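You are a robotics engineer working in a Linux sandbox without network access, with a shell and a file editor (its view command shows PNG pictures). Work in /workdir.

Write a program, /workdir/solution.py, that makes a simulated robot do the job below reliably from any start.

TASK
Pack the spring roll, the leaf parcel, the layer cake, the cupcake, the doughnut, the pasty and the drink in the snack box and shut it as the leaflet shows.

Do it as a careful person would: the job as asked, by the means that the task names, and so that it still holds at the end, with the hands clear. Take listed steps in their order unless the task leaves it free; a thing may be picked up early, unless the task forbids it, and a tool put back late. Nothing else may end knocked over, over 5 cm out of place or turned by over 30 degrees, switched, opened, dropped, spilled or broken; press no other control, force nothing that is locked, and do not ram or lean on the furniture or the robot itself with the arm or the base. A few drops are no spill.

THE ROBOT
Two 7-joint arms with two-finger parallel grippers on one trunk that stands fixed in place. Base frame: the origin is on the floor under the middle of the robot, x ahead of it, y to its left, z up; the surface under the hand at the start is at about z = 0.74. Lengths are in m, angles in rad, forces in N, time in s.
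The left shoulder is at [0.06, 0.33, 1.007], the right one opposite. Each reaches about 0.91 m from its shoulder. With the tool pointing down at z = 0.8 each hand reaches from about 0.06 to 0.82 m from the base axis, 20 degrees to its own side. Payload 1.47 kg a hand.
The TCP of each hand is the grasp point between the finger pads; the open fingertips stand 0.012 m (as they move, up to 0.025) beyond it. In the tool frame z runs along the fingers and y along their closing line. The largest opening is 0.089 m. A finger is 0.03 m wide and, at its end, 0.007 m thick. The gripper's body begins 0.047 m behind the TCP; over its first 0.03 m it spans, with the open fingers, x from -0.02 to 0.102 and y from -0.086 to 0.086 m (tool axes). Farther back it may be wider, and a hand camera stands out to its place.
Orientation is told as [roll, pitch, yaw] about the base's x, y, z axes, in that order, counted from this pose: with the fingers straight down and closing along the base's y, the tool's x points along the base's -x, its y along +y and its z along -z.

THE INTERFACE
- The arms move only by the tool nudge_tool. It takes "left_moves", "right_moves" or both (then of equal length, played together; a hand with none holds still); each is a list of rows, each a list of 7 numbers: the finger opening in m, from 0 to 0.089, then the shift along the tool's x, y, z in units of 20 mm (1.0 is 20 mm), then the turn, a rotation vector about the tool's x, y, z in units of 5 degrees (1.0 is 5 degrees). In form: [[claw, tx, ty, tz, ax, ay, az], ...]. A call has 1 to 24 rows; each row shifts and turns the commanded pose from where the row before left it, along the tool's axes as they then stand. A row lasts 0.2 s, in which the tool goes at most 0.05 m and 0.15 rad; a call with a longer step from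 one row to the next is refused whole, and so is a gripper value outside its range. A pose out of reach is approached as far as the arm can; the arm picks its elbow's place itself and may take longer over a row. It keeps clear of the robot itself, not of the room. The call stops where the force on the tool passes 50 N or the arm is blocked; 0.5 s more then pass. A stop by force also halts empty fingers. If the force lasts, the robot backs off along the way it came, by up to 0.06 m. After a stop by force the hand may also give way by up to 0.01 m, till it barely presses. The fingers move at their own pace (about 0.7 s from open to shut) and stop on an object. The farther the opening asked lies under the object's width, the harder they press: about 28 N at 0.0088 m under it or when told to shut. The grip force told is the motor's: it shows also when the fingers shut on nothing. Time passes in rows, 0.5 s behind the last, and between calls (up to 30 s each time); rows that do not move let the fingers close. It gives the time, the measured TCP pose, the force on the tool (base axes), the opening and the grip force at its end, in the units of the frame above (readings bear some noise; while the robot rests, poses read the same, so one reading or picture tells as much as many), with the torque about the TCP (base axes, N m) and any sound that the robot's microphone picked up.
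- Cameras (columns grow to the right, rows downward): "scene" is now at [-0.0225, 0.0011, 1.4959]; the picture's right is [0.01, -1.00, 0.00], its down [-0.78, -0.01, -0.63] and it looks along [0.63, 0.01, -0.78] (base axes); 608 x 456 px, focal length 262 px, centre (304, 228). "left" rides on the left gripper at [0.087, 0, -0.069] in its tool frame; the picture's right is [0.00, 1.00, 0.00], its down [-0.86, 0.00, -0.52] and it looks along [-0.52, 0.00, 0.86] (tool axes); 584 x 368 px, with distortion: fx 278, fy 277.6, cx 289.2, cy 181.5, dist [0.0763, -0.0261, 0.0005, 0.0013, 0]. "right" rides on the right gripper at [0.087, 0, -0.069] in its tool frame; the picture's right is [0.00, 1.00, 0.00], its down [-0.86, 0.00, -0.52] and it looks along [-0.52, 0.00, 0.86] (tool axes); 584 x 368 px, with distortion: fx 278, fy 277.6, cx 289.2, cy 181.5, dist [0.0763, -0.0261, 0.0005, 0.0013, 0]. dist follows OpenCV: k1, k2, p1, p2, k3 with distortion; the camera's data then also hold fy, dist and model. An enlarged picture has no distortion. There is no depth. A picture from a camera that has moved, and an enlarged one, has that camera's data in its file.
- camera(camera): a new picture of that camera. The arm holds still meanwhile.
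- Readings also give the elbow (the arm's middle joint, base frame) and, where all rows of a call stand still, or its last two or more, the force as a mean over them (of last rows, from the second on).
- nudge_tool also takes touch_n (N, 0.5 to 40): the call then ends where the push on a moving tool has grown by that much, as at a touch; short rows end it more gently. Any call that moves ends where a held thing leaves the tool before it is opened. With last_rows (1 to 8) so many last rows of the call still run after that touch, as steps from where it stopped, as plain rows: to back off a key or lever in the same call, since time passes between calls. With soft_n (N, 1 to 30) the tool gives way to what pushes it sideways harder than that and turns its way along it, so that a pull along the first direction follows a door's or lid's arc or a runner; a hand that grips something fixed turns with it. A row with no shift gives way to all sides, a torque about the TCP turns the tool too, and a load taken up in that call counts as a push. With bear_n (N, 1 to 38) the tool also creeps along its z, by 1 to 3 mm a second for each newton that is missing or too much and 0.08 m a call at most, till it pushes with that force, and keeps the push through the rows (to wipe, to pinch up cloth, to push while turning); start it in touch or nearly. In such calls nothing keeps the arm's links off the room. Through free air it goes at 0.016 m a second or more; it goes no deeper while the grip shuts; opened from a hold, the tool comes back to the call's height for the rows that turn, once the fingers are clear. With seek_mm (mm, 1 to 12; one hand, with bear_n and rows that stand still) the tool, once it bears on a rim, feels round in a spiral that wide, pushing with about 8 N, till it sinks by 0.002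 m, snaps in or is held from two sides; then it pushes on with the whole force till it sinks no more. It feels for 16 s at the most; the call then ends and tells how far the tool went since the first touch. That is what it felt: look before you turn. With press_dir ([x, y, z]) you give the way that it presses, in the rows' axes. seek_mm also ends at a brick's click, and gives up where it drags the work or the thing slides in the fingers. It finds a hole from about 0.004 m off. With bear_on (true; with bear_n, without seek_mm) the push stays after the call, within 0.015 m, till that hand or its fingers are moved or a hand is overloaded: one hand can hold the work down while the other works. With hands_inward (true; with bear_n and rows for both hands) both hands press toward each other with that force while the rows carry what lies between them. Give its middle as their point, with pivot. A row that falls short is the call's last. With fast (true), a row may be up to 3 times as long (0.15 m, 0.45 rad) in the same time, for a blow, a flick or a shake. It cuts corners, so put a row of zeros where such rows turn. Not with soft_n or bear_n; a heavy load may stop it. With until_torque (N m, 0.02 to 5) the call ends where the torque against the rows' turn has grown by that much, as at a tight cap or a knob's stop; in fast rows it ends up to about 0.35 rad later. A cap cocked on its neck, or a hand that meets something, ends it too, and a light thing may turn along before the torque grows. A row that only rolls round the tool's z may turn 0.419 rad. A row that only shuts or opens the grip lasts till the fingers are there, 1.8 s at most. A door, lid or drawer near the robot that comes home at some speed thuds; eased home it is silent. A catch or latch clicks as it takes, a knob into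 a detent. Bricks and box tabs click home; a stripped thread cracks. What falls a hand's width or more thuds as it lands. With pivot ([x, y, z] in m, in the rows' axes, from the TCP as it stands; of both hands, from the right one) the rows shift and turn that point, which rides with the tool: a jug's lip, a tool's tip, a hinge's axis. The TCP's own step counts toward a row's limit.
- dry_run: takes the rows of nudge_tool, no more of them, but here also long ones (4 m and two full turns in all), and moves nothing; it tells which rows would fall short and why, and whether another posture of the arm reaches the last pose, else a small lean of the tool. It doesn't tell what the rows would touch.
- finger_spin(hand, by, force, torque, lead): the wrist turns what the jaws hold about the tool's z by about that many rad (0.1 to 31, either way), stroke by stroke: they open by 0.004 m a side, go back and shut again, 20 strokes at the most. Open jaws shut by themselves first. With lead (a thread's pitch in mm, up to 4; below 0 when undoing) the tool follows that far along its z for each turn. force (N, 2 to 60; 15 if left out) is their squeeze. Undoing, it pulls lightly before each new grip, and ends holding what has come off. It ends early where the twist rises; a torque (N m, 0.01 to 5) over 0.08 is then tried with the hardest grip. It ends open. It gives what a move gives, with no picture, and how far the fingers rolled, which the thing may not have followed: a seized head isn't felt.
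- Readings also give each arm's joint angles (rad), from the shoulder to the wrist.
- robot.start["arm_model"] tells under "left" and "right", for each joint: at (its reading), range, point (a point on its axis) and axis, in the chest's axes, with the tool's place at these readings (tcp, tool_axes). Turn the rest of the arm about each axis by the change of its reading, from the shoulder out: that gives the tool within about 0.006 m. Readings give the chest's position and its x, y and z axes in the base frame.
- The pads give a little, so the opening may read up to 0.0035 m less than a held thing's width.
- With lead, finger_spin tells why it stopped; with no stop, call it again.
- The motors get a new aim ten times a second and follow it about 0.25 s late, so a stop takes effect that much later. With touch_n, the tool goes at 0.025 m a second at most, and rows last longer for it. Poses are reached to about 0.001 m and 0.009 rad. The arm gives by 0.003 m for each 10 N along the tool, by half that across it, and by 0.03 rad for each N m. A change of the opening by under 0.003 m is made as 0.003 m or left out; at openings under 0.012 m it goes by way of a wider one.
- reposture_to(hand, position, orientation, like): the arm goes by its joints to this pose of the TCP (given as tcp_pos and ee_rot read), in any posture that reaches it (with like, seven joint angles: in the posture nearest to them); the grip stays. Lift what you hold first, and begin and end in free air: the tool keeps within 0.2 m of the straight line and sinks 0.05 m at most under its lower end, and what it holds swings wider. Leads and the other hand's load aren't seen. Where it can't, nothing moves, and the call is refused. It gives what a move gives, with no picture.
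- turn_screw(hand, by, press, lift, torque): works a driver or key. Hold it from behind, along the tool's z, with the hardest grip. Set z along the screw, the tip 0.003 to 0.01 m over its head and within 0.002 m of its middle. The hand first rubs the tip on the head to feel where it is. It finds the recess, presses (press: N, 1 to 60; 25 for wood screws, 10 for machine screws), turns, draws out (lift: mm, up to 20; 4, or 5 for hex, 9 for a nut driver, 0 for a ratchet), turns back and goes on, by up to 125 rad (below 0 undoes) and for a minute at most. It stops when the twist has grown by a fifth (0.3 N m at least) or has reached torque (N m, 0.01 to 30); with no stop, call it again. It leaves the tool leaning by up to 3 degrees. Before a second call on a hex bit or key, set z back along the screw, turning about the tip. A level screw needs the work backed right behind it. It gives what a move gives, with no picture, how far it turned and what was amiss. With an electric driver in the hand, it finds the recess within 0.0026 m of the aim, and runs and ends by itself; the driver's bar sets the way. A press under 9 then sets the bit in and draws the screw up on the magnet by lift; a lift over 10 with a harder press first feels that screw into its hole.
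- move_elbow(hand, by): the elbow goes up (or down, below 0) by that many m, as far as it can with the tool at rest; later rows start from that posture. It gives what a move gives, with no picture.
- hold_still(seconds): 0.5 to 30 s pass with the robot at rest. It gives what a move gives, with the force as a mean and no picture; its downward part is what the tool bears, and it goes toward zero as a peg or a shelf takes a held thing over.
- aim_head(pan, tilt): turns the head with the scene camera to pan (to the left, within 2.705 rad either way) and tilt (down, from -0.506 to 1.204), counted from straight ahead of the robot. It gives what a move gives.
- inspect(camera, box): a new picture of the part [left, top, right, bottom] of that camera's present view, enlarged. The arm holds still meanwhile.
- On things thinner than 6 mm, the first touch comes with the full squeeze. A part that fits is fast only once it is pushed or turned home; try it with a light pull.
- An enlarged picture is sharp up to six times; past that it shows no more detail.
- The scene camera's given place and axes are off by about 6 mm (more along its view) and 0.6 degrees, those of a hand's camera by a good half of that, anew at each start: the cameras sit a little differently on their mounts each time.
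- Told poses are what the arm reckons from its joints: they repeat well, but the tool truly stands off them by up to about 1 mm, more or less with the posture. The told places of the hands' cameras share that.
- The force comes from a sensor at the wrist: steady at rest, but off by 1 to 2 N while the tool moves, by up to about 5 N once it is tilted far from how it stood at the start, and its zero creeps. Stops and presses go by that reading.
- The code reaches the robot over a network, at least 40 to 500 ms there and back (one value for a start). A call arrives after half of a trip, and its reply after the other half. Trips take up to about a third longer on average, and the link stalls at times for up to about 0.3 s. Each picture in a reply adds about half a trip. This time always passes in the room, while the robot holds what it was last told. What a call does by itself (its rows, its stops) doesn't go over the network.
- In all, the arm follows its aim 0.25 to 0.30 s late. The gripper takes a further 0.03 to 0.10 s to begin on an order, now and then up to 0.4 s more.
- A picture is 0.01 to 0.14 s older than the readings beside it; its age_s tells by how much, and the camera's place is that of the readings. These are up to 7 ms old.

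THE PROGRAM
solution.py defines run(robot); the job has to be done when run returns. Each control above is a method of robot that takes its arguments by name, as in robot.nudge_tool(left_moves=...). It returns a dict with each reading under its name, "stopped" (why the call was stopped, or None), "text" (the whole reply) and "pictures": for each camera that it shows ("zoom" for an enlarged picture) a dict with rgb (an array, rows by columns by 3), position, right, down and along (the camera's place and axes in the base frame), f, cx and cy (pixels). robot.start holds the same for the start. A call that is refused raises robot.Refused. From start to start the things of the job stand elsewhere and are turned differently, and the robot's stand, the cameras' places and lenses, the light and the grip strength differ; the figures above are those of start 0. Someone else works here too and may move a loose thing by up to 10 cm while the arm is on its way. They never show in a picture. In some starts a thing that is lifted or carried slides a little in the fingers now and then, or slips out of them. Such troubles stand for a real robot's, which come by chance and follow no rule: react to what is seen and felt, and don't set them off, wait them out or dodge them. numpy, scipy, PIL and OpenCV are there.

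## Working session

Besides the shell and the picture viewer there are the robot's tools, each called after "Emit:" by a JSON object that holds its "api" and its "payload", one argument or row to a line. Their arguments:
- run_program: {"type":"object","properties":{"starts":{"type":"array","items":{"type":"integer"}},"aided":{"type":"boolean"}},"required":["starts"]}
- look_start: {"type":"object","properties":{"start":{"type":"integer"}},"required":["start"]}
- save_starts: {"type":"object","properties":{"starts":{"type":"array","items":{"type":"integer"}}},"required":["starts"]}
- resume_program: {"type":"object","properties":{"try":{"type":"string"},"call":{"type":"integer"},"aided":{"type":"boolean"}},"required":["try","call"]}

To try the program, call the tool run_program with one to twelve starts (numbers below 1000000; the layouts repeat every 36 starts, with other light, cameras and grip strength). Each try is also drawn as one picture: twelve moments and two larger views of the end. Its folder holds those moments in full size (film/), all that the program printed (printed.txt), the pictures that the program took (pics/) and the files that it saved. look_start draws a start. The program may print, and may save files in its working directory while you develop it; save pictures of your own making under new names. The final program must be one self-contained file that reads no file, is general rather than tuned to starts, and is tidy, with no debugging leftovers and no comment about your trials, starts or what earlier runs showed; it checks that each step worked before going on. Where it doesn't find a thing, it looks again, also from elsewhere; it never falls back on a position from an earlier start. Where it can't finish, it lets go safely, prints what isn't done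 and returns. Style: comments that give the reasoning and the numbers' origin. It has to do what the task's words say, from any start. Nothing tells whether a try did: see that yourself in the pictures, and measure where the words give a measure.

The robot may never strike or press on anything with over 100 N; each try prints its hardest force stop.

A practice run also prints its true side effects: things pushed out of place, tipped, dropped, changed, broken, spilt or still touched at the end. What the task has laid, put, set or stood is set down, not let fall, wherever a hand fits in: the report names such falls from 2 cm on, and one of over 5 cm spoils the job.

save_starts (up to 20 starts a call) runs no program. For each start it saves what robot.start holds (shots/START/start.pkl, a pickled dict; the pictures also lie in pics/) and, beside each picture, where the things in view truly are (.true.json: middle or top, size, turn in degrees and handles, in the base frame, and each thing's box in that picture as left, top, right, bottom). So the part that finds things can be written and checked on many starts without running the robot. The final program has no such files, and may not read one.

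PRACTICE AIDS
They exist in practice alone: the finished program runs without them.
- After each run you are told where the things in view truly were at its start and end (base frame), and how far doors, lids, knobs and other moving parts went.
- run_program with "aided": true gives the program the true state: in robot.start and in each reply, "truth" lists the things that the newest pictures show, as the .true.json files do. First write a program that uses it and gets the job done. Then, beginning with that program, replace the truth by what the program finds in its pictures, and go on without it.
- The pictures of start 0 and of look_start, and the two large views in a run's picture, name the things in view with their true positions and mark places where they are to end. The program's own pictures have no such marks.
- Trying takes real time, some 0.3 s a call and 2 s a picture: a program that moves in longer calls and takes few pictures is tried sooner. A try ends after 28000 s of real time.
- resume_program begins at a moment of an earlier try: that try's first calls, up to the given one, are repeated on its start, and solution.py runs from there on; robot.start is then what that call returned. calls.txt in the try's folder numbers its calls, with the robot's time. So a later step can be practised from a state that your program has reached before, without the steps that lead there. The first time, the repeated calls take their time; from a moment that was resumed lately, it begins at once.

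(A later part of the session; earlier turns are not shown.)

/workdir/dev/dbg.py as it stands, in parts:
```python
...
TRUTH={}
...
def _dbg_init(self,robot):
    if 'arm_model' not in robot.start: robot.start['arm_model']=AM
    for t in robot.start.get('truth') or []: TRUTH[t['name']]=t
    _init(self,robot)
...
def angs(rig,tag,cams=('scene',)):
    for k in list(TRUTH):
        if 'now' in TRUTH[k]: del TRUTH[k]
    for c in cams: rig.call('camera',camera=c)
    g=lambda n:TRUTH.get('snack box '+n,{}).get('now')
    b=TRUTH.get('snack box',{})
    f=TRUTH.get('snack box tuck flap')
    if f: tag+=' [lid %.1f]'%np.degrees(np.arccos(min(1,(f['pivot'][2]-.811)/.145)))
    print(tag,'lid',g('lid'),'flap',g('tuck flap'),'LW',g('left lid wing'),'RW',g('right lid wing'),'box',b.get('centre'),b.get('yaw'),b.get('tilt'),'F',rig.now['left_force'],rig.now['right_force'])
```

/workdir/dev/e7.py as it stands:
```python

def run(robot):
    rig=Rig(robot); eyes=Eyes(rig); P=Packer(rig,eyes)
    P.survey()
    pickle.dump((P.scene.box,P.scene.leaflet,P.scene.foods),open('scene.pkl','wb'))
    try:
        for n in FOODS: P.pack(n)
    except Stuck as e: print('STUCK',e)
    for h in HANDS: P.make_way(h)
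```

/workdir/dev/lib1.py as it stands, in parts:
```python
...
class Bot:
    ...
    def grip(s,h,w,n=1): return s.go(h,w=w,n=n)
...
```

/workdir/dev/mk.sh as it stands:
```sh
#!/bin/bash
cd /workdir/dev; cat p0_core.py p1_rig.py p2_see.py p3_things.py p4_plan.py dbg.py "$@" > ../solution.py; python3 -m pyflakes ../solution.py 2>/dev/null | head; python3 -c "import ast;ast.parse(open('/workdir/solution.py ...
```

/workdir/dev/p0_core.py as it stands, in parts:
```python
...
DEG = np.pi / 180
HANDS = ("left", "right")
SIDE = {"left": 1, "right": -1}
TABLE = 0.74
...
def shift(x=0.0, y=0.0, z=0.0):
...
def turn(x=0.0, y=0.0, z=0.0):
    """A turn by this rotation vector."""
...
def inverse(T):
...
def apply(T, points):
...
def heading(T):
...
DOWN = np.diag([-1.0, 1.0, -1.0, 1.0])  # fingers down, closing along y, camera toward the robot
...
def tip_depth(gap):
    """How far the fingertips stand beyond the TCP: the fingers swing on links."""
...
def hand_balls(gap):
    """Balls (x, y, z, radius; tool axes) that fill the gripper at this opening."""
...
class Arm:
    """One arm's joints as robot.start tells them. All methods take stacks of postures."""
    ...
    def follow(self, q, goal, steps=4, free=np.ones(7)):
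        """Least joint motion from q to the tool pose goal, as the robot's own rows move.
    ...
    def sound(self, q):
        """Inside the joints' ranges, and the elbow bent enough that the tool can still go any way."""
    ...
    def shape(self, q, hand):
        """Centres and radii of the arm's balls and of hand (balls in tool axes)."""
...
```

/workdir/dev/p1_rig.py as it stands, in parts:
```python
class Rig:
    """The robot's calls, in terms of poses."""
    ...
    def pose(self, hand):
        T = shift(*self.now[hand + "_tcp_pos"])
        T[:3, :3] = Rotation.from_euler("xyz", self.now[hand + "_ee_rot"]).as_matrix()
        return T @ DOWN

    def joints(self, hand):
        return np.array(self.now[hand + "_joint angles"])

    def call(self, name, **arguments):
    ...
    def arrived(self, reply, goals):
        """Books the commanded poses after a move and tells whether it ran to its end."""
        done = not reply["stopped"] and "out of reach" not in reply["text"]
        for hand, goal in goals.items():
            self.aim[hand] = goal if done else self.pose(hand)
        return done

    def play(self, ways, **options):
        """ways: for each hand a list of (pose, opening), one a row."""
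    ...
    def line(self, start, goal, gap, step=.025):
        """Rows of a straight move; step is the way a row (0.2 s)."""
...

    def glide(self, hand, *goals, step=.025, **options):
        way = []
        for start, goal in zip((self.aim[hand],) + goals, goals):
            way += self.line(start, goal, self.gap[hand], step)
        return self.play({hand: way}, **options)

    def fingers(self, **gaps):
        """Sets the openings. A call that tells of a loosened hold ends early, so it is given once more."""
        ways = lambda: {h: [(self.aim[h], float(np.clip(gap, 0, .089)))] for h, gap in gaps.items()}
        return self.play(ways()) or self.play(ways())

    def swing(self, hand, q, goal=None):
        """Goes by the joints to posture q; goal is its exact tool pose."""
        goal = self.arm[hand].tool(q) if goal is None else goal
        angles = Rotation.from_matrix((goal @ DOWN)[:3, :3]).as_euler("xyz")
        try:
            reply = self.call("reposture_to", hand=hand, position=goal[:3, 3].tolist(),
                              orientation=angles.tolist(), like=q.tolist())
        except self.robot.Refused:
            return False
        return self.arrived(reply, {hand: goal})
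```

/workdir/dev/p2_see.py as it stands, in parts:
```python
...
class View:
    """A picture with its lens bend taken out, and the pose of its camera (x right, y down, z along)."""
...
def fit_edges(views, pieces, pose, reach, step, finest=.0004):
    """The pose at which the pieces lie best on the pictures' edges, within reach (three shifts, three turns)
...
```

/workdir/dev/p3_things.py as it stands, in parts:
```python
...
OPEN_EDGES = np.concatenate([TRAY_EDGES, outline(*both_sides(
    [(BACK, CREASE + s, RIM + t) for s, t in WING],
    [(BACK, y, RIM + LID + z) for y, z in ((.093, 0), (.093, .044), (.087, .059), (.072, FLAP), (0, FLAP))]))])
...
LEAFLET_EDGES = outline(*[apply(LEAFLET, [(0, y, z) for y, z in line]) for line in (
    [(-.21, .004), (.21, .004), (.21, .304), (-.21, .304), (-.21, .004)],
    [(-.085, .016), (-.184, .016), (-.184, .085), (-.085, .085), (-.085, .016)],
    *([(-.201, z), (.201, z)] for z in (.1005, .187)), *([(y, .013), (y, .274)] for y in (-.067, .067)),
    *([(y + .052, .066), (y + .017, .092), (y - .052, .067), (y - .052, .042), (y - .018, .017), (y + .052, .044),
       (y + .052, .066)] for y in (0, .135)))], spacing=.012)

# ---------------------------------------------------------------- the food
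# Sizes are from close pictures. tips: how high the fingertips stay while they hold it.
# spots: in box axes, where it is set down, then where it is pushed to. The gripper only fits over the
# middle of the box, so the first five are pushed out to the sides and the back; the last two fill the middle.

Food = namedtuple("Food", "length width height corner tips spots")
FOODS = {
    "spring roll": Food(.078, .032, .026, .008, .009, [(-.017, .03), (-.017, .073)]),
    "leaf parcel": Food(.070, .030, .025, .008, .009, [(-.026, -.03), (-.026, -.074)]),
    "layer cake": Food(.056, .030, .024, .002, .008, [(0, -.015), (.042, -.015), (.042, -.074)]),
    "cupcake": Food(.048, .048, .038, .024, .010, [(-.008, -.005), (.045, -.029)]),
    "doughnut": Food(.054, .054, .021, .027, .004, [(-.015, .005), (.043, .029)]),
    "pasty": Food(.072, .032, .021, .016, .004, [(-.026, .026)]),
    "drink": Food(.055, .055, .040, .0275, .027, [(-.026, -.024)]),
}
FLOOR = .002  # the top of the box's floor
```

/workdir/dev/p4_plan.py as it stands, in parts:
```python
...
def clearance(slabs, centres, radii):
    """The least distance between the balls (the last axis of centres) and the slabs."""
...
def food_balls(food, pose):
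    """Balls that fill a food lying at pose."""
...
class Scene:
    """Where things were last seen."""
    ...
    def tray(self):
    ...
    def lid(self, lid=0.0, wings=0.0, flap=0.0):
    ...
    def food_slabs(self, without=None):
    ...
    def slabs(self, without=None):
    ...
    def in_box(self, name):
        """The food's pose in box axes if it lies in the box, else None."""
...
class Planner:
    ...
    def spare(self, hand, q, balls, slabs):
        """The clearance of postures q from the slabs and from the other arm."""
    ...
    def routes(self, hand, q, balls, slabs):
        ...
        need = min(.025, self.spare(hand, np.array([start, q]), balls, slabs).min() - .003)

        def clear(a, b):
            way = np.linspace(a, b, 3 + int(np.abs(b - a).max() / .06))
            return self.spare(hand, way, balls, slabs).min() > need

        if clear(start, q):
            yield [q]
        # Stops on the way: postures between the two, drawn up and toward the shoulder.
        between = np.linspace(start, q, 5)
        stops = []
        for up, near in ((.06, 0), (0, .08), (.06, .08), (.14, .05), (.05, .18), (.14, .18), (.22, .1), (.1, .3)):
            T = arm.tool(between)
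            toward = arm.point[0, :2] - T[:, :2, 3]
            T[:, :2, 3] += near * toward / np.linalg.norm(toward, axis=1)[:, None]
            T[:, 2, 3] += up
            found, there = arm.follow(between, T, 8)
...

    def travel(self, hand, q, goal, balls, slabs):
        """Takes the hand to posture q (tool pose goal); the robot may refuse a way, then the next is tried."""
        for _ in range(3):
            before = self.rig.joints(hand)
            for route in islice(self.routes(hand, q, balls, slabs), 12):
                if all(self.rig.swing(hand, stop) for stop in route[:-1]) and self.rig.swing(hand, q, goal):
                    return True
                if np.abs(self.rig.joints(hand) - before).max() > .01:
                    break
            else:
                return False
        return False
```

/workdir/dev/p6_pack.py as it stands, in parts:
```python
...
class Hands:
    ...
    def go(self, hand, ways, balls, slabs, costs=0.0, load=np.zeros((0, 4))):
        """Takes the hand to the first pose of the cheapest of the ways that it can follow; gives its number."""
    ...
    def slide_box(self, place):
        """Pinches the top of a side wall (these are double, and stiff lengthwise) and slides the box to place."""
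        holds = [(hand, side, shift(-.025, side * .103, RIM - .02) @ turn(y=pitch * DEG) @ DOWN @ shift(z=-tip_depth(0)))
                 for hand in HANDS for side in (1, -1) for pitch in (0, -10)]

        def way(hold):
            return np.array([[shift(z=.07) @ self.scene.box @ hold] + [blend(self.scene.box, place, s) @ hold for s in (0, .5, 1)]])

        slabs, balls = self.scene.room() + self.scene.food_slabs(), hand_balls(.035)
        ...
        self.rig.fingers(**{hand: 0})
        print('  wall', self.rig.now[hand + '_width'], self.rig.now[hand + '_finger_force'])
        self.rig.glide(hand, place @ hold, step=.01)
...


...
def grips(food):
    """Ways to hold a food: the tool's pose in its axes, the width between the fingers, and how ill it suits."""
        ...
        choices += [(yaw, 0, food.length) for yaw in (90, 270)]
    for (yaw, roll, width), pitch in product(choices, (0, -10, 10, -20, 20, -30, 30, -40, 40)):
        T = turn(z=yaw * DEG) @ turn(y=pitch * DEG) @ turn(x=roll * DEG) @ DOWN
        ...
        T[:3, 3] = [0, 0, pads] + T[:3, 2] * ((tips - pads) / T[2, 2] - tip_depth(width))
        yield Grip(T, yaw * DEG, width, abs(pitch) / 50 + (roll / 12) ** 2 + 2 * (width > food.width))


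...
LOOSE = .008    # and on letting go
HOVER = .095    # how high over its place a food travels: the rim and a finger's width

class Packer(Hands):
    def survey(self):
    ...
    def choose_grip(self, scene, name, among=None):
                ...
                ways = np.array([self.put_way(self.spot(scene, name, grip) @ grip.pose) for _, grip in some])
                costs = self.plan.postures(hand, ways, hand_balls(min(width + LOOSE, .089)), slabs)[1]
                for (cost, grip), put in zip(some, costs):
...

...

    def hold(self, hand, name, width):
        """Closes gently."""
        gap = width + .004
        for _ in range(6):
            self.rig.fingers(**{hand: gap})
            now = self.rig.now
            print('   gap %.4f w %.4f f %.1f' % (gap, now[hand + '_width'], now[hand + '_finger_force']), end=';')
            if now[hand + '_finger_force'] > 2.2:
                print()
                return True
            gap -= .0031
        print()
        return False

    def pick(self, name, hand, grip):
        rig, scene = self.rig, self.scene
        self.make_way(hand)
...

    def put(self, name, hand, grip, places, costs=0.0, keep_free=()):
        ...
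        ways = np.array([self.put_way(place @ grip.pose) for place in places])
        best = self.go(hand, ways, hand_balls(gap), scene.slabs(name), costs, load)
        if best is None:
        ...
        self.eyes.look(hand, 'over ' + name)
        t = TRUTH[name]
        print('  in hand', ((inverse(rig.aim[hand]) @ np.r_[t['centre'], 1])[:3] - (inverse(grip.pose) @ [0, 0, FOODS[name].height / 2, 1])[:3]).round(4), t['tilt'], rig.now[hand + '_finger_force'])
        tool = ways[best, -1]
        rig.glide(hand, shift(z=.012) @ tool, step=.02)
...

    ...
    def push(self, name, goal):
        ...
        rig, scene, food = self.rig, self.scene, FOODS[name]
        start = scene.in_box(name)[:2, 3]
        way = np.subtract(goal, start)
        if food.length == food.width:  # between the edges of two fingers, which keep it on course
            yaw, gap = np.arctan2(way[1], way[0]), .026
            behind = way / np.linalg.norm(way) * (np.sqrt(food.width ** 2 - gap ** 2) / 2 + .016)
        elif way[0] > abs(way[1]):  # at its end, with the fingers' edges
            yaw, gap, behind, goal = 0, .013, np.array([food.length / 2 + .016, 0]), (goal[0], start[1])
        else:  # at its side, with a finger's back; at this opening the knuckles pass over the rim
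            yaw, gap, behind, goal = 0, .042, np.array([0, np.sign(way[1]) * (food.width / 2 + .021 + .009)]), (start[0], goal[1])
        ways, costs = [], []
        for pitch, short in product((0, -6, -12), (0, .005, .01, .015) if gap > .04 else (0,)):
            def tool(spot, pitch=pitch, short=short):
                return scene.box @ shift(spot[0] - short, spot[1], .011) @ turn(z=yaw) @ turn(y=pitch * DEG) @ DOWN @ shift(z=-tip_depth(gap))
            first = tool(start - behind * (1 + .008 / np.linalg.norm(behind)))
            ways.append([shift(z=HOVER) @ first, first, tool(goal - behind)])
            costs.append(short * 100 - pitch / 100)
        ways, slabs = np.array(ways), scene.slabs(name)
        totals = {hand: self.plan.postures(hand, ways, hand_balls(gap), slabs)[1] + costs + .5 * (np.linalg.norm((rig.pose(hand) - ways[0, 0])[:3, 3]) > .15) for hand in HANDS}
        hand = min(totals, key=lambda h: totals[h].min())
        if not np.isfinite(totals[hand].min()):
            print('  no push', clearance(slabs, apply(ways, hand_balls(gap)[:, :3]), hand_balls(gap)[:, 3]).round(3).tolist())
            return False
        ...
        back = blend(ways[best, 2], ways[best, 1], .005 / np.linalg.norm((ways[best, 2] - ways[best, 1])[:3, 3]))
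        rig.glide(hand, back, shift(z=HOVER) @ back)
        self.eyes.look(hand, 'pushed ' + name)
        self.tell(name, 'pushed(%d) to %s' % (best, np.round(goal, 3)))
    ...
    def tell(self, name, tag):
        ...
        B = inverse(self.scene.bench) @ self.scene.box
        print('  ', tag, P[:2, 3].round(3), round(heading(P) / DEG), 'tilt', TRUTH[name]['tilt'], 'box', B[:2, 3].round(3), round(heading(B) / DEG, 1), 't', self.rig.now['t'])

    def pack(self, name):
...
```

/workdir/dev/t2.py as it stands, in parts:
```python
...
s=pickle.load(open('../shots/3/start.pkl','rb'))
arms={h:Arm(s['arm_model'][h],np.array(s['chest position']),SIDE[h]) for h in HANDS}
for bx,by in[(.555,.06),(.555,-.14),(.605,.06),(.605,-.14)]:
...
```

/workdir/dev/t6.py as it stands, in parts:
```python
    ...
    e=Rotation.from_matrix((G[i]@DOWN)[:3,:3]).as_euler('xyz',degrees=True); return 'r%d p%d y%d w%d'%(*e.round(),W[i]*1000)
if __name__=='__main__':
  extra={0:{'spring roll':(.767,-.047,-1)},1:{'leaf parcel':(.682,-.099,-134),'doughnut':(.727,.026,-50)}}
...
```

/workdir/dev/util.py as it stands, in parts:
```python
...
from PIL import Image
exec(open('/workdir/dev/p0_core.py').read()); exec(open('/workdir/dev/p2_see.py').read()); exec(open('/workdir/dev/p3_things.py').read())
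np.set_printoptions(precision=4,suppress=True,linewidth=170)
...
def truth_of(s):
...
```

```bash
cd /workdir/dev; python3 - <<'E'
s=open('p3_things.py').read()
old=s[s.index("# ---------------------------------------------------------------- the food"):]
new='''# ---------------------------------------------------------------- the food
# Sizes are from close pictures. tips: how high the fingertips stay while they hold it. squeeze: how far under
# its width the fingers are sent; that gives 1 to 3 N (the first, third, fourth and fifth give 0.6 N a mm).
# spots: in box axes, where it is set down, then where it is pushed to. The gripper only fits over the
# middle of the box, so the first five are pushed out to the sides and the back; the last two fill the middle.

Food = namedtuple("Food", "length width height corner tips squeeze spots")
FOODS = {
    "spring roll": Food(.078, .032, .026, .008, .009, .0018, [(-.017, .03), (-.017, .075)]),
    "leaf parcel": Food(.070, .030, .025, .008, .009, .0009, [(0, -.02), (.034, -.02), (.034, -.076)]),
    "layer cake": Food(.056, .030, .024, .002, .008, .0015, [(-.034, -.022), (-.034, -.076)]),
    "cupcake": Food(.048, .048, .038, .024, .010, .0025, [(-.008, -.012), (.046, -.031)]),
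    "doughnut": Food(.054, .054, .021, .027, .004, .002, [(-.016, .008), (.043, .026)]),
    "pasty": Food(.072, .032, .021, .016, .004, .0014, [(-.026, .023)]),
    "drink": Food(.055, .055, .040, .0275, .027, .003, [(-.027, -.026)]),
}
FLOOR = .002  # the top of the box's floor
'''
s=s.replace(old,new); open('p3_things.py','w').write(s)
s=open('p6_pack.py').read()
old=s[s.index("    def hold(self"):s.index("    def pick(self")]
new='''    def hold(self, hand, name, width):
        """Closes gently."""
        gap = width - FOODS[name].squeeze
        for _ in range(4):
            self.rig.fingers(**{hand: gap + .0032})
            self.rig.fingers(**{hand: gap})
            forces = [self.rig.now[hand + '_finger_force']]
            while len(forces) < 4 and not (forces[0] > .9):
                forces.append(self.rig.call('hold_still', seconds=.5)[hand + '_finger_force'])
            print('   gap %.1f w %.1f' % (gap * 1000, self.rig.now[hand + '_width'] * 1000), forces, end=';')
            if np.mean(forces) > .55:
                return True
            gap -= .0009
        return False

'''
s=s.replace(old,new)
s=s.replace("(food.width / 2 + .021 + .009)","(food.width / 2 + .021 + .0125)").replace("spot[1], .011)","spot[1], .013 if gap > .04 else .009)")
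s=s.replace("product((0, -6, -12), (0, .005, .01, .015) if gap > .04 else (0,))","product((0, -6, -12), (0, .003, .006, .009, .012) if gap > .04 else (0,))")
s=s.replace("""        rig.fingers(**{hand: gap})
        rig.glide(hand, ways[best, 0])
        self.eyes.look(hand, 'put ' + name)""","""        rig.fingers(**{hand: gap})
        scene.foods[name] = places[best]
        rig.glide(hand, ways[best, 0])
        self.eyes.look(hand, 'put ' + name)""")
s=s.replace("""        rig.glide(hand, back, shift(z=HOVER) @ back)
""","""        scene.foods[name] = scene.box @ shift(*goal - start) @ scene.in_box(name)
        rig.glide(hand, back, shift(z=HOVER) @ back)
""")
s=s.replace("""        t = TRUTH[name]
        print('  in hand', ((inverse(rig.aim[hand]) @ np.r_[t['centre'], 1])[:3] - (inverse(grip.pose) @ [0, 0, FOODS[name].height / 2, 1])[:3]).round(4), t['tilt'], rig.now[hand + '_finger_force'])
""","""        inhand(rig, hand, name, grip)
""")
s=s.replace("'tilt', TRUTH[name]['tilt'],","'tilt', TRUTH.get(name, {}).get('tilt'),")
open('p6_pack.py','w').write(s)
open('dbg.py','a').write('''
def inhand(rig,hand,name,grip):
    t=TRUTH.get(name)
    if not t: return
    d=((inverse(rig.aim[hand]) @ np.r_[t['centre'], 1])[:3] - (inverse(grip.pose) @ [0, 0, FOODS[name].height / 2, 1])[:3])
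    if np.abs(d).max()>.002 or t['tilt']>2: print('  in hand', d.round(4), t['tilt'], rig.now[hand + '_finger_force'])
''')
E
cat > fake.py <<'E'
from util import *
import io,contextlib
for f in ('p1_rig','p4_plan','dbg','p6_pack'): exec(open('/workdir/dev/'+f+'.py').read())
class Fake:
    class Refused(Exception): pass
    def __init__(s,n):
        s.start=pickle.load(open(f'/workdir/shots/{n}/start.pkl','rb')); st=s.start; s.t=0; s.calls=0
        s.arm={h:Arm(st['arm_model'][h],np.array(st['chest position']),SIDE[h]) for h in HANDS}
        s.q={h:np.array(st[h+'_joint angles']) for h in HANDS}; s.gap={h:.089 for h in HANDS}; s.aim={h:s.arm[h].tool(s.q[h]) for h in HANDS}
        st.update(s.reply())
    def reply(s,text=''):
        s.calls+=1; r=dict(stopped=None,text=text,t=s.t)
        for h in HANDS:
            T=s.arm[h].tool(s.q[h]); r.update({h+'_tcp_pos':T[:3,3],h+'_ee_rot':Rotation.from_matrix((T@DOWN)[:3,:3]).as_euler('xyz'),h+'_joint angles':s.q[h],h+'_width':s.gap[h],h+'_finger_force':2.,h+'_force':[0,0,0]})
        return r
    def nudge_tool(s,left_moves=None,right_moves=None,**k):
        text=''
        for h,rows in(('left',left_moves),('right',right_moves)):
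            for r in rows or ():
                s.aim[h]=s.aim[h]@shift(*np.array(r[1:4])*.02)@turn(*np.array(r[4:])*5*DEG); s.gap[h]=r[0]
                s.q[h],ok=s.arm[h].follow(s.q[h],s.aim[h],6); s.t+=.2
                if not ok or (np.minimum(s.q[h]-s.arm[h].low,s.arm[h].high-s.q[h])<0).any(): text='out of reach'
        s.t+=1; return s.reply(text)
    def reposture_to(s,hand,position,orientation,like):
        s.q[hand]=np.array(like); s.aim[hand]=s.arm[hand].tool(s.q[hand]); s.t+=3; return s.reply()
    def hold_still(s,seconds): return s.reply()
class FakeEyes:
    def __init__(s,scene): s.scene=scene
    def look(s,*a): pass
    def find_leaflet(s,v): pass
def layout(n,seed=0):
    rng=np.random.default_rng(n+100*seed); th=truth_of(n); b=th['snack box']['centre']; sc=Scene(shift(b[0],b[1],TABLE))
    LF=pickle.load(open('/workdir/dev/leaflets.pkl','rb')); sc.leaflet=sc.box@LF[n]
    for nme in FOODS:
        if nme in th: sc.foods[nme]=shift(*th[nme]['centre'][:2],TABLE)@turn(z=th[nme]['yaw']*DEG)
    for nme,f in FOODS.items():
        while nme not in sc.foods:
            P=sc.box@shift(rng.uniform(.11,.28),rng.uniform(-.18,.14))@turn(z=rng.uniform(0,6.3)); B=food_balls(f,P)
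            if clearance(sc.slabs()[1:],B[:,:3],B[:,3])>.022: sc.foods[nme]=P
    return sc
def trial(n,seed=0,show=False):
    R=Fake(n); rig=Rig(R); sc=layout(n,seed); P=Packer(rig,FakeEyes(sc)); out=io.StringIO(); t0=time.time(); res='ok'
    pos={k:(inverse(sc.box)@v)[:2,3].round(2).tolist() for k,v in sc.foods.items()}
    with contextlib.redirect_stdout(out):
        try:
            for name in FOODS: P.pack(name)
        except Stuck as e: res='STUCK %s %s'%(e,pos[name])
    o=out.getvalue()
    if show: print(pos); print(o)
    print(n,res,'t %.0f calls %d cpu %.0f'%(R.t,R.calls,time.time()-t0),'room',o.count(' room '),'staged',o.count('False'),'nopush',o.count('no push'),'!!',o.count('!!'),flush=True)
    return P
if __name__=='__main__':
    a=sys.argv[1:]; 
    for n in eval(a[0]): trial(n,int(a[1]) if len(a)>1 else 0,len(a)>2)
E
python3 - <<'E'
exec(open('/workdir/dev/util.py').read())
LF=[]
for s in range(36):
    st=pickle.load(open(f'/workdir/shots/{s}/start.pkl','rb')); b=truth_of(s)['snack box']['centre']
    v=View(st['pictures']['scene']); B,_=fit_edges([v],OPEN_EDGES,shift(b[0],b[1],TABLE),[.03,.03,0,0,0,.02],.006)
    L,sc=fit_edges([v],LEAFLET_EDGES,B@shift(.19,-.33),[.07,.08,0,0,0,.2],.012); LF.append(inverse(B)@L)
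pickle.dump(LF,open('/workdir/dev/leaflets.pkl','wb'))
E
python3 fake.py "[13]" 0 1 | cut -c1-260
```

```text
{'spring roll': [-0.18, -0.14], 'leaf parcel': [-0.22, -0.26], 'layer cake': [0.01, -0.2], 'cupcake': [0.05, 0.17], 'doughnut': [0.15, 0.16], 'pasty': [-0.05, 0.21], 'drink': [0.19, 0.33]}
spring roll right 0.8 0.0 True
   gap 30.2 w 30.2 [2.0];   set [-0.017  0.03 ] 0 tilt None box [0. 0.] 0.0 t 26.199999999999985
   pushed(0) to [-0.017  0.075] [-0.017  0.075] 0 tilt None box [0. 0.] 0.0 t 37.000000000000014
leaf parcel right 0.8 0.0 True
   gap 29.1 w 29.1 [2.0];   set [ 0.   -0.02] 0 tilt None box [0. 0.] 0.0 t 57.20000000000009
  no push [[0.033, -0.002, 0.012], [0.032, -0.007, 0.012], [0.03, -0.007, 0.01]]
  no push [[0.007, -0.006, 0.006], [0.01, -0.006, 0.006], [0.013, -0.006, 0.006], [0.016, -0.006, 0.006], [0.019, -0.006, 0.006], [0.02, -0.007, 0.005], [0.023, -0.007, 0.005], [0.026, -0.007, 0.005], [0.029, -0.007, 0.005], [0.032, -0.007, 0.005], [0.034, -0.
layer cake right 2.3 0.0 False
   gap 28.5 w 28.5 [2.0];layer cake right 2.0 0.0 False
   gap 28.5 w 28.5 [2.0];layer cake right 2.0 0.0 False
   gap 28.5 w 28.5 [2.0];layer cake right 2.0 0.0 False
   gap 28.5 w 28.5 [2.0];layer cake right 2.0 0.0 False
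   gap 28.5 w 28.5 [2.0];layer cake right 2.0 0.0 False
   gap 28.5 w 28.5 [2.0];layer cake right 2.0 0.0 False
   gap 28.5 w 28.5 [2.0];layer cake right 2.0 0.0 False
   gap 28.5 w 28.5 [2.0];
13 STUCK layer cake [0.01, -0.2] t 225 calls 120 cpu 6 room 0 staged 8 nopush 2 !! 0
```

```bash
cd /workdir/dev; python3 - <<'E'
s=open('p3_things.py').read()
s=s.replace("[(0, -.02), (.034, -.02), (.034, -.076)]","[(.003, -.024), (.034, -.024), (.034, -.076)]"); open('p3_things.py','w').write(s)
s=open('p6_pack.py').read()
s=s.replace("""            first = tool(start - behind * (1 + .008 / np.linalg.norm(behind)))
            ways.append([shift(z=HOVER) @ first, first, tool(goal - behind)])""","""            ahead = behind / np.linalg.norm(behind)
            ways.append([shift(z=HOVER) @ tool(start - behind + .004 * ahead), tool(start - behind - .005 * ahead), tool(goal - behind)])""")
s=s.replace("print('  no push', clearance(slabs, apply(ways, hand_balls(gap)[:, :3]), hand_balls(gap)[:, 3]).round(3).tolist())","print('  no push', sorted(clearance(slabs, apply(ways, hand_balls(gap)[:, :3]), hand_balls(gap)[:, 3]).round(3).tolist(), key=min)[-1])")
s=s.replace("'t', self.rig.now['t'])","'t', round(self.rig.now['t']))")
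open('p6_pack.py','w').write(s)
E
python3 fake.py "[13]" 0 1 | cut -c1-200
```

```text
{'spring roll': [-0.18, -0.14], 'leaf parcel': [-0.22, -0.26], 'layer cake': [0.01, -0.2], 'cupcake': [0.05, 0.17], 'doughnut': [0.15, 0.16], 'pasty': [-0.05, 0.21], 'drink': [0.19, 0.33]}
spring roll right 0.8 0.0 True
   gap 30.2 w 30.2 [2.0];   set [-0.017  0.03 ] 0 tilt None box [0. 0.] 0.0 t 26
   pushed(0) to [-0.017  0.075] [-0.017  0.075] 0 tilt None box [0. 0.] 0.0 t 37
leaf parcel right 0.8 0.0 True
   gap 29.1 w 29.1 [2.0];   set [ 0.003 -0.024] 0 tilt None box [0. 0.] 0.0 t 57
   pushed(0) to [ 0.034 -0.024] [ 0.034 -0.024] 0 tilt None box [0. 0.] 0.0 t 68
  no push [0.0, 0.0, 0.0]
layer cake right 1.1 0.0 True
   gap 28.5 w 28.5 [2.0];   set [-0.034 -0.022] 0 tilt None box [0. 0.] 0.0 t 94
  no push [0.037, -0.005, -0.001]
cupcake left 2.5 0.6 False
   gap 45.5 w 45.5 [2.0];cupcake left 1.9 0.0 False
   gap 45.5 w 45.5 [2.0];cupcake left 1.9 0.0 False
   gap 45.5 w 45.5 [2.0];cupcake left 1.9 0.0 False
   gap 45.5 w 45.5 [2.0];cupcake left 1.9 0.0 False
   gap 45.5 w 45.5 [2.0];cupcake left 1.9 0.0 False
   gap 45.5 w 45.5 [2.0];cupcake left 1.9 0.0 False
   gap 45.5 w 45.5 [2.0];cupcake left 1.9 0.0 False
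   gap 45.5 w 45.5 [2.0];
13 STUCK cupcake [0.05, 0.17] t 258 calls 137 cpu 8 room 0 staged 8 nopush 2 !! 0
```

```bash
cd /workdir/dev; cat > t7.py <<'E'
from fake import *
sc=Scene(shift(.555,0,TABLE)); names='front back right left lid flap w1 w2'.split(); sl=sc.tray()+sc.lid()
def rep(T,gap):
    B=hand_balls(gap); C=apply(T,B[:,:3]); out=[]
    for n,s in zip(names,sl):
        d=np.array([clearance([s],C[i:i+1],B[i:i+1,3]) for i in range(len(B))]); i=d.argmin()
        if d[i]<.009: out.append('%s %.4f %s'%(n,d[i],B[i].round(3).tolist()))
    return out
for gap in(.042,.05):
 for tips in(.013,):
  for pitch in(-8,-10,-12):
   for u in(.022,.026):
    v=-.076+.015+.0125+gap/2
    T=sc.box@shift(u,v,tips)@turn(y=pitch*DEG)@DOWN@shift(z=-tip_depth(gap)); print(gap,tips,pitch,u,rep(T,gap),rep(shift(z=.095)@T,gap))
E
python3 t7.py
```

```text
0.042 0.013 -8 0.022 ['right 0.0041 [0.006, -0.072, -0.048, 0.008]', 'lid 0.0030 [-0.04, 0.0, -0.103, 0.025]'] ['flap 0.0030 [-0.04, 0.0, -0.103, 0.025]']
0.042 0.013 -8 0.026 ['right 0.0041 [0.006, -0.072, -0.048, 0.008]', 'lid -0.0010 [-0.04, 0.0, -0.103, 0.025]'] ['lid 0.0082 [-0.04, 0.0, -0.103, 0.025]', 'flap -0.0010 [-0.04, 0.0, -0.103, 0.025]']
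0.042 0.013 -10 0.022 ['right 0.0035 [0.006, -0.072, -0.048, 0.008]', 'lid 0.0076 [-0.04, 0.0, -0.103, 0.025]'] ['flap 0.0076 [-0.04, 0.0, -0.103, 0.025]']
0.042 0.013 -10 0.026 ['right 0.0035 [0.006, -0.072, -0.048, 0.008]', 'lid 0.0036 [-0.04, 0.0, -0.103, 0.025]'] ['flap 0.0036 [-0.04, 0.0, -0.103, 0.025]']
0.042 0.013 -12 0.022 ['right 0.0028 [0.006, -0.072, -0.048, 0.008]'] []
0.042 0.013 -12 0.026 ['right 0.0028 [0.006, -0.072, -0.048, 0.008]', 'lid 0.0082 [-0.04, 0.0, -0.103, 0.025]'] ['flap 0.0082 [-0.04, 0.0, -0.103, 0.025]']
0.05 0.013 -8 0.022 ['right 0.0059 [0.006, -0.076, -0.051, 0.008]', 'lid 0.0029 [-0.04, 0.0, -0.103, 0.025]'] ['flap 0.0029 [-0.04, 0.0, -0.103, 0.025]']
0.05 0.013 -8 0.026 ['right 0.0059 [0.006, -0.076, -0.051, 0.008]', 'lid -0.0011 [-0.04, 0.0, -0.103, 0.025]'] ['lid 0.0073 [-0.04, 0.0, -0.103, 0.025]', 'flap -0.0011 [-0.04, 0.0, -0.103, 0.025]']
0.05 0.013 -10 0.022 ['right 0.0053 [0.006, -0.076, -0.051, 0.008]', 'lid 0.0074 [-0.04, 0.0, -0.103, 0.025]'] ['flap 0.0074 [-0.04, 0.0, -0.103, 0.025]']
0.05 0.013 -10 0.026 ['right 0.0053 [0.006, -0.076, -0.051, 0.008]', 'lid 0.0034 [-0.04, 0.0, -0.103, 0.025]'] ['flap 0.0034 [-0.04, 0.0, -0.103, 0.025]']
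0.05 0.013 -12 0.022 ['right 0.0046 [0.006, -0.076, -0.051, 0.008]'] []
0.05 0.013 -12 0.026 ['right 0.0046 [0.006, -0.076, -0.051, 0.008]', 'lid 0.0080 [-0.04, 0.0, -0.103, 0.025]'] ['flap 0.0080 [-0.04, 0.0, -0.103, 0.025]']
```

```bash
cd /workdir/dev; python3 - <<'E'
s=open('p3_things.py').read()
s=s.replace("[(.003, -.024), (.034, -.024), (.034, -.076)]","[(.003, -.02), (.034, -.02), (.034, -.076)]").replace("[(-.017, .03), (-.017, .075)]","[(-.017, .018), (-.017, .075)]").replace("[(-.034, -.022), (-.034, -.076)]","[(-.034, -.02), (-.034, -.076)]")
s=s.replace(".008, .009, .0018",".008, .010, .0018").replace(".008, .009, .0009",".008, .010, .0009").replace(".002, .008, .0015",".002, .009, .0015")
open('p3_things.py','w').write(s)
s=open('p6_pack.py').read()
old=s[s.index("        start = scene.in_box(name)[:2, 3]\n"):s.index("        ways, slabs = np.array(ways), scene.slabs(name)")]
new='''        start = scene.in_box(name)[:2, 3]
        way = np.subtract(goal, start)
        yaw, gap, roll = 0, .013, 0
        if food.length == food.width:  # between the edges of two fingers, which keep it on course
            yaw, gap = np.arctan2(way[1], way[0]), .026
            reach = np.sqrt(food.width ** 2 - gap ** 2) / 2 + .016
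        elif way[0] > abs(way[1]):  # at its end, with the fingers' edges
            way[1], reach = 0, food.length / 2 + .016
        else:  # at its side, with a finger's back; the hand leans off the wall as it nears it
            way[0], reach, roll = 0, food.width / 2 + gap / 2 + .0115, np.sign(way[1]) * 12 * DEG
        ahead = way / np.linalg.norm(way)
        ways, costs = [], []
        for pitch, short in product((0, -7, -11, -14), (0, .003, .006, .009) if roll else (0,)):
            def tool(along, roll=0):
                x, y = start + along * ahead
                return scene.box @ shift(x - short, y, .012) @ turn(z=yaw) @ turn(y=pitch * DEG) @ turn(x=roll) \\
                    @ DOWN @ shift(z=-tip_depth(gap))
            ways.append([shift(z=HOVER) @ tool(.004 - reach), tool(-.005 - reach), tool(np.linalg.norm(way) - reach, roll)])
            costs.append(short * 100 - pitch / 100)
        goal = start + way
'''
s=s.replace(old,new)
s=s.replace("""        best = self.go(hand, ways, hand_balls(gap), scene.slabs(name), costs, load)""","""        best = self.go(hand, ways, holding(grip), scene.slabs(name), costs, load)""")
s=s.replace("ways, hand_balls(min(width + LOOSE, .089)), slabs)","ways, holding(some[0][1]), slabs)")
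s=s.replace('''class Packer(Hands):''','''def holding(grip):
    """The hand both as it holds and as it lets go."""
    return np.r_[hand_balls(grip.width), hand_balls(min(grip.width + LOOSE, .089))]


class Packer(Hands):''')
open('p6_pack.py','w').write(s)
E
python3 fake.py "[13]" 0 1 | cut -c1-200
```

```text
{'spring roll': [-0.18, -0.14], 'leaf parcel': [-0.22, -0.26], 'layer cake': [0.01, -0.2], 'cupcake': [0.05, 0.17], 'doughnut': [0.15, 0.16], 'pasty': [-0.05, 0.21], 'drink': [0.19, 0.33]}
spring roll right 0.7 0.0 True
   gap 30.2 w 30.2 [2.0];   set [-0.017  0.018] 0 tilt None box [0. 0.] 0.0 t 26
   pushed(0) to [-0.017  0.075] [-0.017  0.075] 0 tilt None box [0. 0.] 0.0 t 37
leaf parcel right 0.8 0.0 True
   gap 29.1 w 29.1 [2.0];   set [ 0.003 -0.02 ] 0 tilt None box [0. 0.] 0.0 t 57
   pushed(0) to [ 0.034 -0.02 ] [ 0.034 -0.02 ] 0 tilt None box [0. 0.] 0.0 t 68
   pushed(15) to [ 0.034 -0.076] [ 0.034 -0.076] 0 tilt None box [0. 0.] 0.0 t 79
layer cake right 1.1 0.2 True
   gap 28.5 w 28.5 [2.0];   set [-0.034 -0.02 ] 0 tilt None box [0. 0.] 0.0 t 102
   pushed(0) to [-0.034 -0.076] [-0.034 -0.076] 0 tilt None box [0. 0.] 0.0 t 113
cupcake left 2.5 0.6 False
   gap 45.5 w 45.5 [2.0];cupcake left 0.7 0.0 True
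   gap 45.5 w 45.5 [2.0];   set [-0.008 -0.012] 120 tilt None box [0. 0.] 0.0 t 159
  no push [0.04, -0.001, -0.003]
doughnut left 2.2 0.2 False
   gap 52.0 w 52.0 [2.0];
13 STUCK nowhere to put doughnut [0.15, 0.16] t 175 calls 89 cpu 6 room 0 staged 2 nopush 1 !! 0
```

```bash
cd /workdir/dev; python3 - <<'E'
s=open('p3_things.py').read()
s=s.replace("[(-.008, -.012), (.046, -.031)]","[(0, -.013), (.046, -.031)]").replace("[(-.016, .008), (.043, .026)]","[(-.003, .009), (.043, .026)]")
open('p3_things.py','w').write(s)
s=open('p6_pack.py').read()
s=s.replace("def tool(along, roll=0):","def tool(along, pitch, roll=0):")
s=s.replace("""            ways.append([shift(z=HOVER) @ tool(.004 - reach), tool(-.005 - reach), tool(np.linalg.norm(way) - reach, roll)])""","""            first = pitch if roll else 0
            ways.append([shift(z=HOVER) @ tool(.004 - reach, first), tool(-.005 - reach, first), tool(np.linalg.norm(way) - reach, pitch, roll)])""")
open('p6_pack.py','w').write(s)
E
cat > t7.py <<'E'
from fake import *
P=trial(13); sc=P.scene; pl=P.plan; h='left'; q=P.rig.joints(h); print(q, P.rig.pose(h))
B=hand_balls(.052); C,r=P.rig.arm[h].shape(q,B)
print([round(float(clearance([s],C,r)),3) for s in sc.slabs('doughnut')], pl.spare(h,q,B,sc.slabs('doughnut')))
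E
python3 t7.py
```

```text
13 STUCK nowhere to put doughnut [0.15, 0.16] t 186 calls 94 cpu 5 room 0 staged 1 nopush 0 !! 0
[0.2513 0.9122 0.0042 1.1477 0.1937 1.0849 1.5068] [[ 0.2215  0.9744 -0.0391  0.7086]
 [ 0.9596 -0.225  -0.1692  0.1245]
 [-0.1736 -0.     -0.9848  0.8082]
 [ 0.      0.      0.      1.    ]]
[0.048, 0.669, 0.119, 0.165, 0.254, 0.171, 0.065, 0.251, 0.065, 0.06, 0.042, 0.017, 0.227, 0.121, 0.223, 0.25, 0.174, 0.126, 0.081] 0.01743419020081014
```

```bash
cd /workdir/dev; python3 - <<'E'
s=open('p4_plan.py').read()
old=s[s.index("        # Stops on the way: postures"):s.index("    def travel(self")]
new='''        # Stops on the way: postures between the two, with the tool drawn up, back or aside; the nearest first.
        offsets = sorted(product((0, -.07, -.16, -.3), (0, -.07, .07, -.16, .16), (0, .06, .13, .22)), key=np.linalg.norm)[1:]
        between = np.tile(np.linspace(start, q, 3), (len(offsets), 1))
        poses = arm.tool(between)
        poses[:, :3, 3] += np.repeat(offsets, 3, axis=0)
        stops, there = arm.follow(between, poses, 8)
        stops = stops[there & arm.sound(stops)]
        firsts, lasts = [], []
        for stop in stops[self.spare(hand, stops, balls, slabs) > .035] if len(stops) else ():
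            first, last = clear(start, stop), clear(stop, q)
            if first and last:
                yield [stop, q]
            elif first:
                yield from ([stop, other, q] for other in lasts[-6:] if clear(stop, other))
                firsts.append(stop)
            elif last:
                yield from ([other, stop, q] for other in firsts[-6:] if clear(other, stop))
                lasts.append(stop)

'''
s=s.replace(old,new); open('p4_plan.py','w').write(s)
E
(python3 fake.py "range(0,36,2)" > /tmp/a.txt 2>&1 &  python3 fake.py "range(1,36,2)" > /tmp/b.txt 2>&1; wait); sort -n /tmp/a.txt /tmp/b.txt | cut -c1-150
```

```text
0 STUCK pasty [0.22, 0.17] t 444 calls 222 cpu 17 room 2 staged 9 nopush 1 !! 0
1 STUCK pasty [-0.14, 0.04] t 475 calls 241 cpu 21 room 2 staged 11 nopush 1 !! 0
2 STUCK pasty [0.14, -0.1] t 374 calls 191 cpu 13 room 1 staged 8 nopush 1 !! 0
3 STUCK pasty [-0.12, 0.29] t 387 calls 198 cpu 13 room 2 staged 8 nopush 1 !! 0
4 STUCK no hand gets at the layer cake [0.27, -0.02] t 91 calls 44 cpu 2 room 0 staged 0 nopush 0 !! 0
5 STUCK pasty [0.25, 0.08] t 382 calls 192 cpu 13 room 2 staged 7 nopush 1 !! 0
6 STUCK pasty [-0.16, 0.14] t 397 calls 203 cpu 12 room 2 staged 8 nopush 1 !! 0
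7 STUCK pasty [0.24, 0.19] t 391 calls 198 cpu 14 room 0 staged 9 nopush 1 !! 0
8 STUCK pasty [0.05, 0.19] t 405 calls 207 cpu 17 room 4 staged 7 nopush 1 !! 0
9 STUCK pasty [-0.02, 0.25] t 389 calls 196 cpu 9 room 1 staged 8 nopush 1 !! 0
10 STUCK no hand gets at the layer cake [0.27, -0.11] t 106 calls 52 cpu 3 room 1 staged 0 nopush 0 !! 0
11 STUCK pasty [0.22, -0.06] t 453 calls 224 cpu 14 room 2 staged 9 nopush 1 !! 0
12 STUCK pasty [-0.11, 0.32] t 405 calls 208 cpu 20 room 3 staged 8 nopush 1 !! 0
13 STUCK pasty [-0.05, 0.21] t 370 calls 191 cpu 9 room 0 staged 9 nopush 1 !! 0
14 STUCK no hand gets at the leaf parcel [0.26, 0.03] t 40 calls 20 cpu 1 room 0 staged 0 nopush 0 !! 0
15 STUCK pasty [0.17, 0.14] t 427 calls 213 cpu 14 room 1 staged 9 nopush 1 !! 0
16 STUCK pasty [-0.01, 0.24] t 417 calls 209 cpu 19 room 1 staged 9 nopush 1 !! 0
17 STUCK pasty [-0.05, 0.32] t 473 calls 237 cpu 28 room 3 staged 10 nopush 1 !! 0
18 STUCK pasty [0.18, 0.34] t 397 calls 200 cpu 13 room 0 staged 9 nopush 1 !! 0
19 STUCK pasty [0.3, 0.2] t 430 calls 216 cpu 21 room 2 staged 9 nopush 1 !! 0
20 STUCK pasty [-0.05, 0.34] t 413 calls 210 cpu 15 room 3 staged 8 nopush 1 !! 0
21 STUCK pasty [0.08, 0.23] t 443 calls 221 cpu 18 room 1 staged 10 nopush 1 !! 0
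22 STUCK pasty [-0.09, 0.16] t 390 calls 194 cpu 15 room 2 staged 7 nopush 1 !! 0
23 STUCK pasty [-0.14, 0.26] t 432 calls 218 cpu 23 room 2 staged 9 nopush 1 !! 0
24 STUCK pasty [0.17, -0.05] t 417 calls 208 cpu 23 room 2 staged 8 nopush 1 !! 0
25 STUCK pasty [0.15, 0.07] t 435 calls 218 cpu 19 room 2 staged 9 nopush 1 !! 0
26 STUCK pasty [0.22, 0.32] t 387 calls 195 cpu 16 room 1 staged 8 nopush 1 !! 0
27 STUCK pasty [-0.19, 0.04] t 420 calls 213 cpu 16 room 2 staged 9 nopush 1 !! 0
28 STUCK no hand gets at the spring roll [0.25, 0.1] t 0 calls 1 cpu 2 room 0 staged 0 nopush 0 !! 0
29 STUCK pasty [0.18, -0.06] t 402 calls 201 cpu 19 room 3 staged 7 nopush 1 !! 0
30 STUCK pasty [0.1, 0.17] t 418 calls 209 cpu 15 room 1 staged 9 nopush 1 !! 0
31 STUCK pasty [-0.15, 0.29] t 447 calls 223 cpu 23 room 1 staged 10 nopush 1 !! 0
32 STUCK no route to layer cake [0.17, -0.13] t 104 calls 52 cpu 5 room 1 staged 0 nopush 0 !! 0
33 STUCK pasty [-0.17, 0.12] t 400 calls 202 cpu 15 room 2 staged 8 nopush 1 !! 0
34 STUCK pasty [-0.03, 0.24] t 440 calls 224 cpu 22 room 3 staged 9 nopush 1 !! 0
35 STUCK pasty [0.22, 0.25] t 453 calls 229 cpu 23 room 3 staged 9 nopush 1 !! 0
```

```bash
cd /workdir/dev; cat > t7.py <<'E'
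from fake import *
sc=Scene(shift(.555,0,TABLE)); names='front back right left lid flap w1 w2'.split()
for n in list(FOODS)[:4]: sc.foods[n]=sc.box@shift(*FOODS[n].spots[-1]); names.append(n)
sl=sc.tray()+sc.lid()+sc.food_slabs()
def rep(T,gap):
    B=hand_balls(gap); C=apply(T,B[:,:3]); out=[]
    for n,s in zip(names,sl):
        d=np.array([clearance([s],C[i:i+1],B[i:i+1,3]) for i in range(len(B))]); i=d.argmin()
        if d[i]<.007: out.append('%s %.4f %s'%(n,d[i],B[i].round(3).tolist()))
    return out
start=np.array(FOODS['doughnut'].spots[0]); way=FOODS['doughnut'].spots[1]-start; yaw=np.arctan2(way[1],way[0]); a=way/np.linalg.norm(way); gap=.026; reach=np.sqrt(.054**2-gap**2)/2+.016
for al,p in((-.005-reach,0),(np.linalg.norm(way)-reach,0),(np.linalg.norm(way)-reach,-7)):
    print(rep(sc.box@shift(*start+al*a,.012)@turn(z=yaw)@turn(y=p*DEG)@DOWN@shift(z=-tip_depth(gap)),gap))
sc.foods['doughnut']=sc.box@shift(*FOODS['doughnut'].spots[-1]); names.append('dn'); sl=sc.tray()+sc.lid()+sc.food_slabs()
for n in('pasty','drink'):
    g=next(grips(FOODS[n])); T=sc.box@shift(*FOODS[n].spots[0],FLOOR)@g.pose
    print(n,rep(T,g.width),rep(T,g.width+LOOSE)); sc.foods[n]=sc.box@shift(*FOODS[n].spots[0]); names.append(n); sl=sc.tray()+sc.lid()+sc.food_slabs()
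for n in(4,10,14,28):
    sc=layout(n); print(n,sc.box[:2,3],(inverse(sc.box)@sc.leaflet)[:2,3],{k:(v[:2,3].round(2).tolist(),round(heading(v)/DEG)) for k,v in sc.foods.items() if v[0,3]>.78})
E
python3 t7.py
```

```text
['front -0.0001 [0.006, 0.052, -0.04, 0.007]']
['lid 0.0037 [-0.04, 0.0, -0.103, 0.025]', 'cupcake 0.0058 [-0.009, -0.022, -0.007, 0.007]']
[]
pasty ['left 0.0016 [0.006, 0.068, -0.045, 0.008]', 'spring roll 0.0060 [0.005, 0.023, 0.009, 0.007]'] ['left 0.0008 [0.006, 0.072, -0.047, 0.008]', 'spring roll 0.0020 [0.005, 0.027, 0.008, 0.007]']
drink ['layer cake 0.0059 [0.004, -0.031, 0.018, 0.004]'] ['layer cake 0.0066 [0.004, -0.035, 0.017, 0.004]']
4 [0.605 0.01 ] [ 0.203  -0.3683] {'cupcake': ([0.9, 0.24], -101), 'drink': ([0.79, 0.18], 14), 'layer cake': ([0.88, -0.01], -8)}
10 [ 0.605 -0.04 ] [ 0.2087 -0.3896] {'drink': ([0.88, 0.16], -145), 'layer cake': ([0.88, -0.15], -61)}
14 [ 0.605 -0.04 ] [ 0.1642 -0.2847] {'leaf parcel': ([0.86, -0.01], -162)}
28 [ 0.605 -0.14 ] [ 0.2275 -0.3822] {'drink': ([0.81, 0.06], -126), 'spring roll': ([0.86, -0.04], -84)}
```

```bash
cd /workdir/dev; python3 - <<'E'
s=open('p3_things.py').read()
s=s.replace(".016, .004, .0014, [(-.026, .023)]",".016, .006, .0014, [(-.026, .019)]").replace("[(-.027, -.026)]","[(-.027, -.029)]")
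open('p3_things.py','w').write(s)
s=open('p6_pack.py').read()
s=s.replace("yaw, gap = np.arctan2(way[1], way[0]), .026","yaw, gap = np.arctan2(way[1], way[0]) / 3, .028")
s=s.replace("""            reach = np.sqrt(food.width ** 2 - gap ** 2) / 2 + .016
""","""            behind = (np.sqrt(food.width ** 2 - gap ** 2) / 2 + .016) * np.array([np.cos(yaw), np.sin(yaw)])
""")
s=s.replace("way[1], reach = 0, food.length / 2 + .016","way[1], behind = 0, np.array([food.length / 2 + .016, 0])")
s=s.replace("way[0], reach, roll = 0, food.width / 2 + gap / 2 + .0115, np.sign(way[1]) * 12 * DEG","way[0], roll = 0, np.sign(way[1]) * 12 * DEG\n            behind = np.array([0, np.sign(way[1]) * (food.width / 2 + gap / 2 + .0115)])")
s=s.replace("        ahead = way / np.linalg.norm(way)\n","        ahead = behind / np.linalg.norm(behind)\n")
s=s.replace("""def tool(along, pitch, roll=0):
                x, y = start + along * ahead""","""def tool(moved, pitch, roll=0):
                x, y = start + moved - behind""")
s=s.replace("tool(.004 - reach, first), tool(-.005 - reach, first), tool(np.linalg.norm(way) - reach, pitch, roll)","tool(.004 * ahead, first), tool(-.005 * ahead, first), tool(way, pitch, roll)")
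s=s.replace("(0, -10, 10, -20, 20, -30, 30, -40, 40))","(0, -10, 10, -20, 20, -30, 30, -40, 40, -52, 52))").replace("abs(pitch) / 50 + (roll","abs(pitch) / 50 + (abs(pitch) > 45) + (roll")
open('p6_pack.py','w').write(s)
s=open('fake.py').read()
s=s.replace("if clearance(sc.slabs()[1:],B[:,:3],B[:,3])>.022:","if clearance(sc.slabs()[1:],B[:,:3],B[:,3])>.022 and np.hypot(P[0,3]-.06,abs(P[1,3])-.33)<.85:")
open('fake.py','w').write(s)
E
cat > all.sh <<'E'
#!/bin/bash
cd /workdir/dev; (python3 fake.py "range(0,36,2)" $1 > /tmp/a.txt 2>&1 &  python3 fake.py "range(1,36,2)" $1 > /tmp/b.txt 2>&1; wait); sort -n /tmp/a.txt /tmp/b.txt > /tmp/c.txt; grep -v " ok .*nopush 0 !! 0" /tmp/c.txt | cut -c1-150; awk '/ ok /{n++;t+=$4;r+=$10;s+=$12;c+=$8}END{print n" ok; mean t",t/n,"cpu",c/n,"room",r/n,"staged",s/n}' /tmp/c.txt
E
chmod +x all.sh; ./all.sh 0
```

```text
10 STUCK no hand gets at the layer cake [0.27, -0.11] t 106 calls 52 cpu 4 room 1 staged 0 nopush 0 !! 0
28 STUCK pasty [0.16, 0.12] t 454 calls 225 cpu 30 room 2 staged 9 nopush 0 !! 0
32 STUCK no route to layer cake [0.17, -0.13] t 104 calls 52 cpu 6 room 1 staged 0 nopush 0 !! 0
33 ok; mean t 335.364 cpu 17.8485 room 1.78788 staged 1.36364
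```

```bash
cd /workdir/dev; python3 - <<'E'
s=open('p1_rig.py').read()
old=s[s.index("    def glide(self"):s.index("    def swing(self")]
new='''    def glide(self, hand, *goals, step=.025, **options):
        """Straight moves from goal to goal. A light hold flickers, and the call then ends as if the thing were
        lost: the move goes on from there, and the next picture tells whether it is."""
        for _ in range(4):
            legs = [self.line(start, goal, self.gap[hand], step) for start, goal in zip((self.aim[hand],) + goals, goals)]
            done = self.play({hand: sum(legs, [])}, **options)
            if done or "left the tool" not in self.now["text"]:
                break
            off = [min(np.linalg.norm((T - self.aim[hand])[:3, 3]) for T, _ in leg) for leg in legs]
            goals = goals[np.argmin(off):]
        return done

    def fingers(self, **gaps):
        """Sets the openings. A call that tells of a loosened hold ends early, so it is given once more."""
        return any(self.play({h: [(self.aim[h], float(np.clip(gap, 0, .089)))] for h, gap in gaps.items()}) for _ in range(2))

'''
s=s.replace(old,new); open('p1_rig.py','w').write(s)
E
./mk.sh p5_eyes_aided.py p6_pack.py e7.py
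```

```text
(no output)
```

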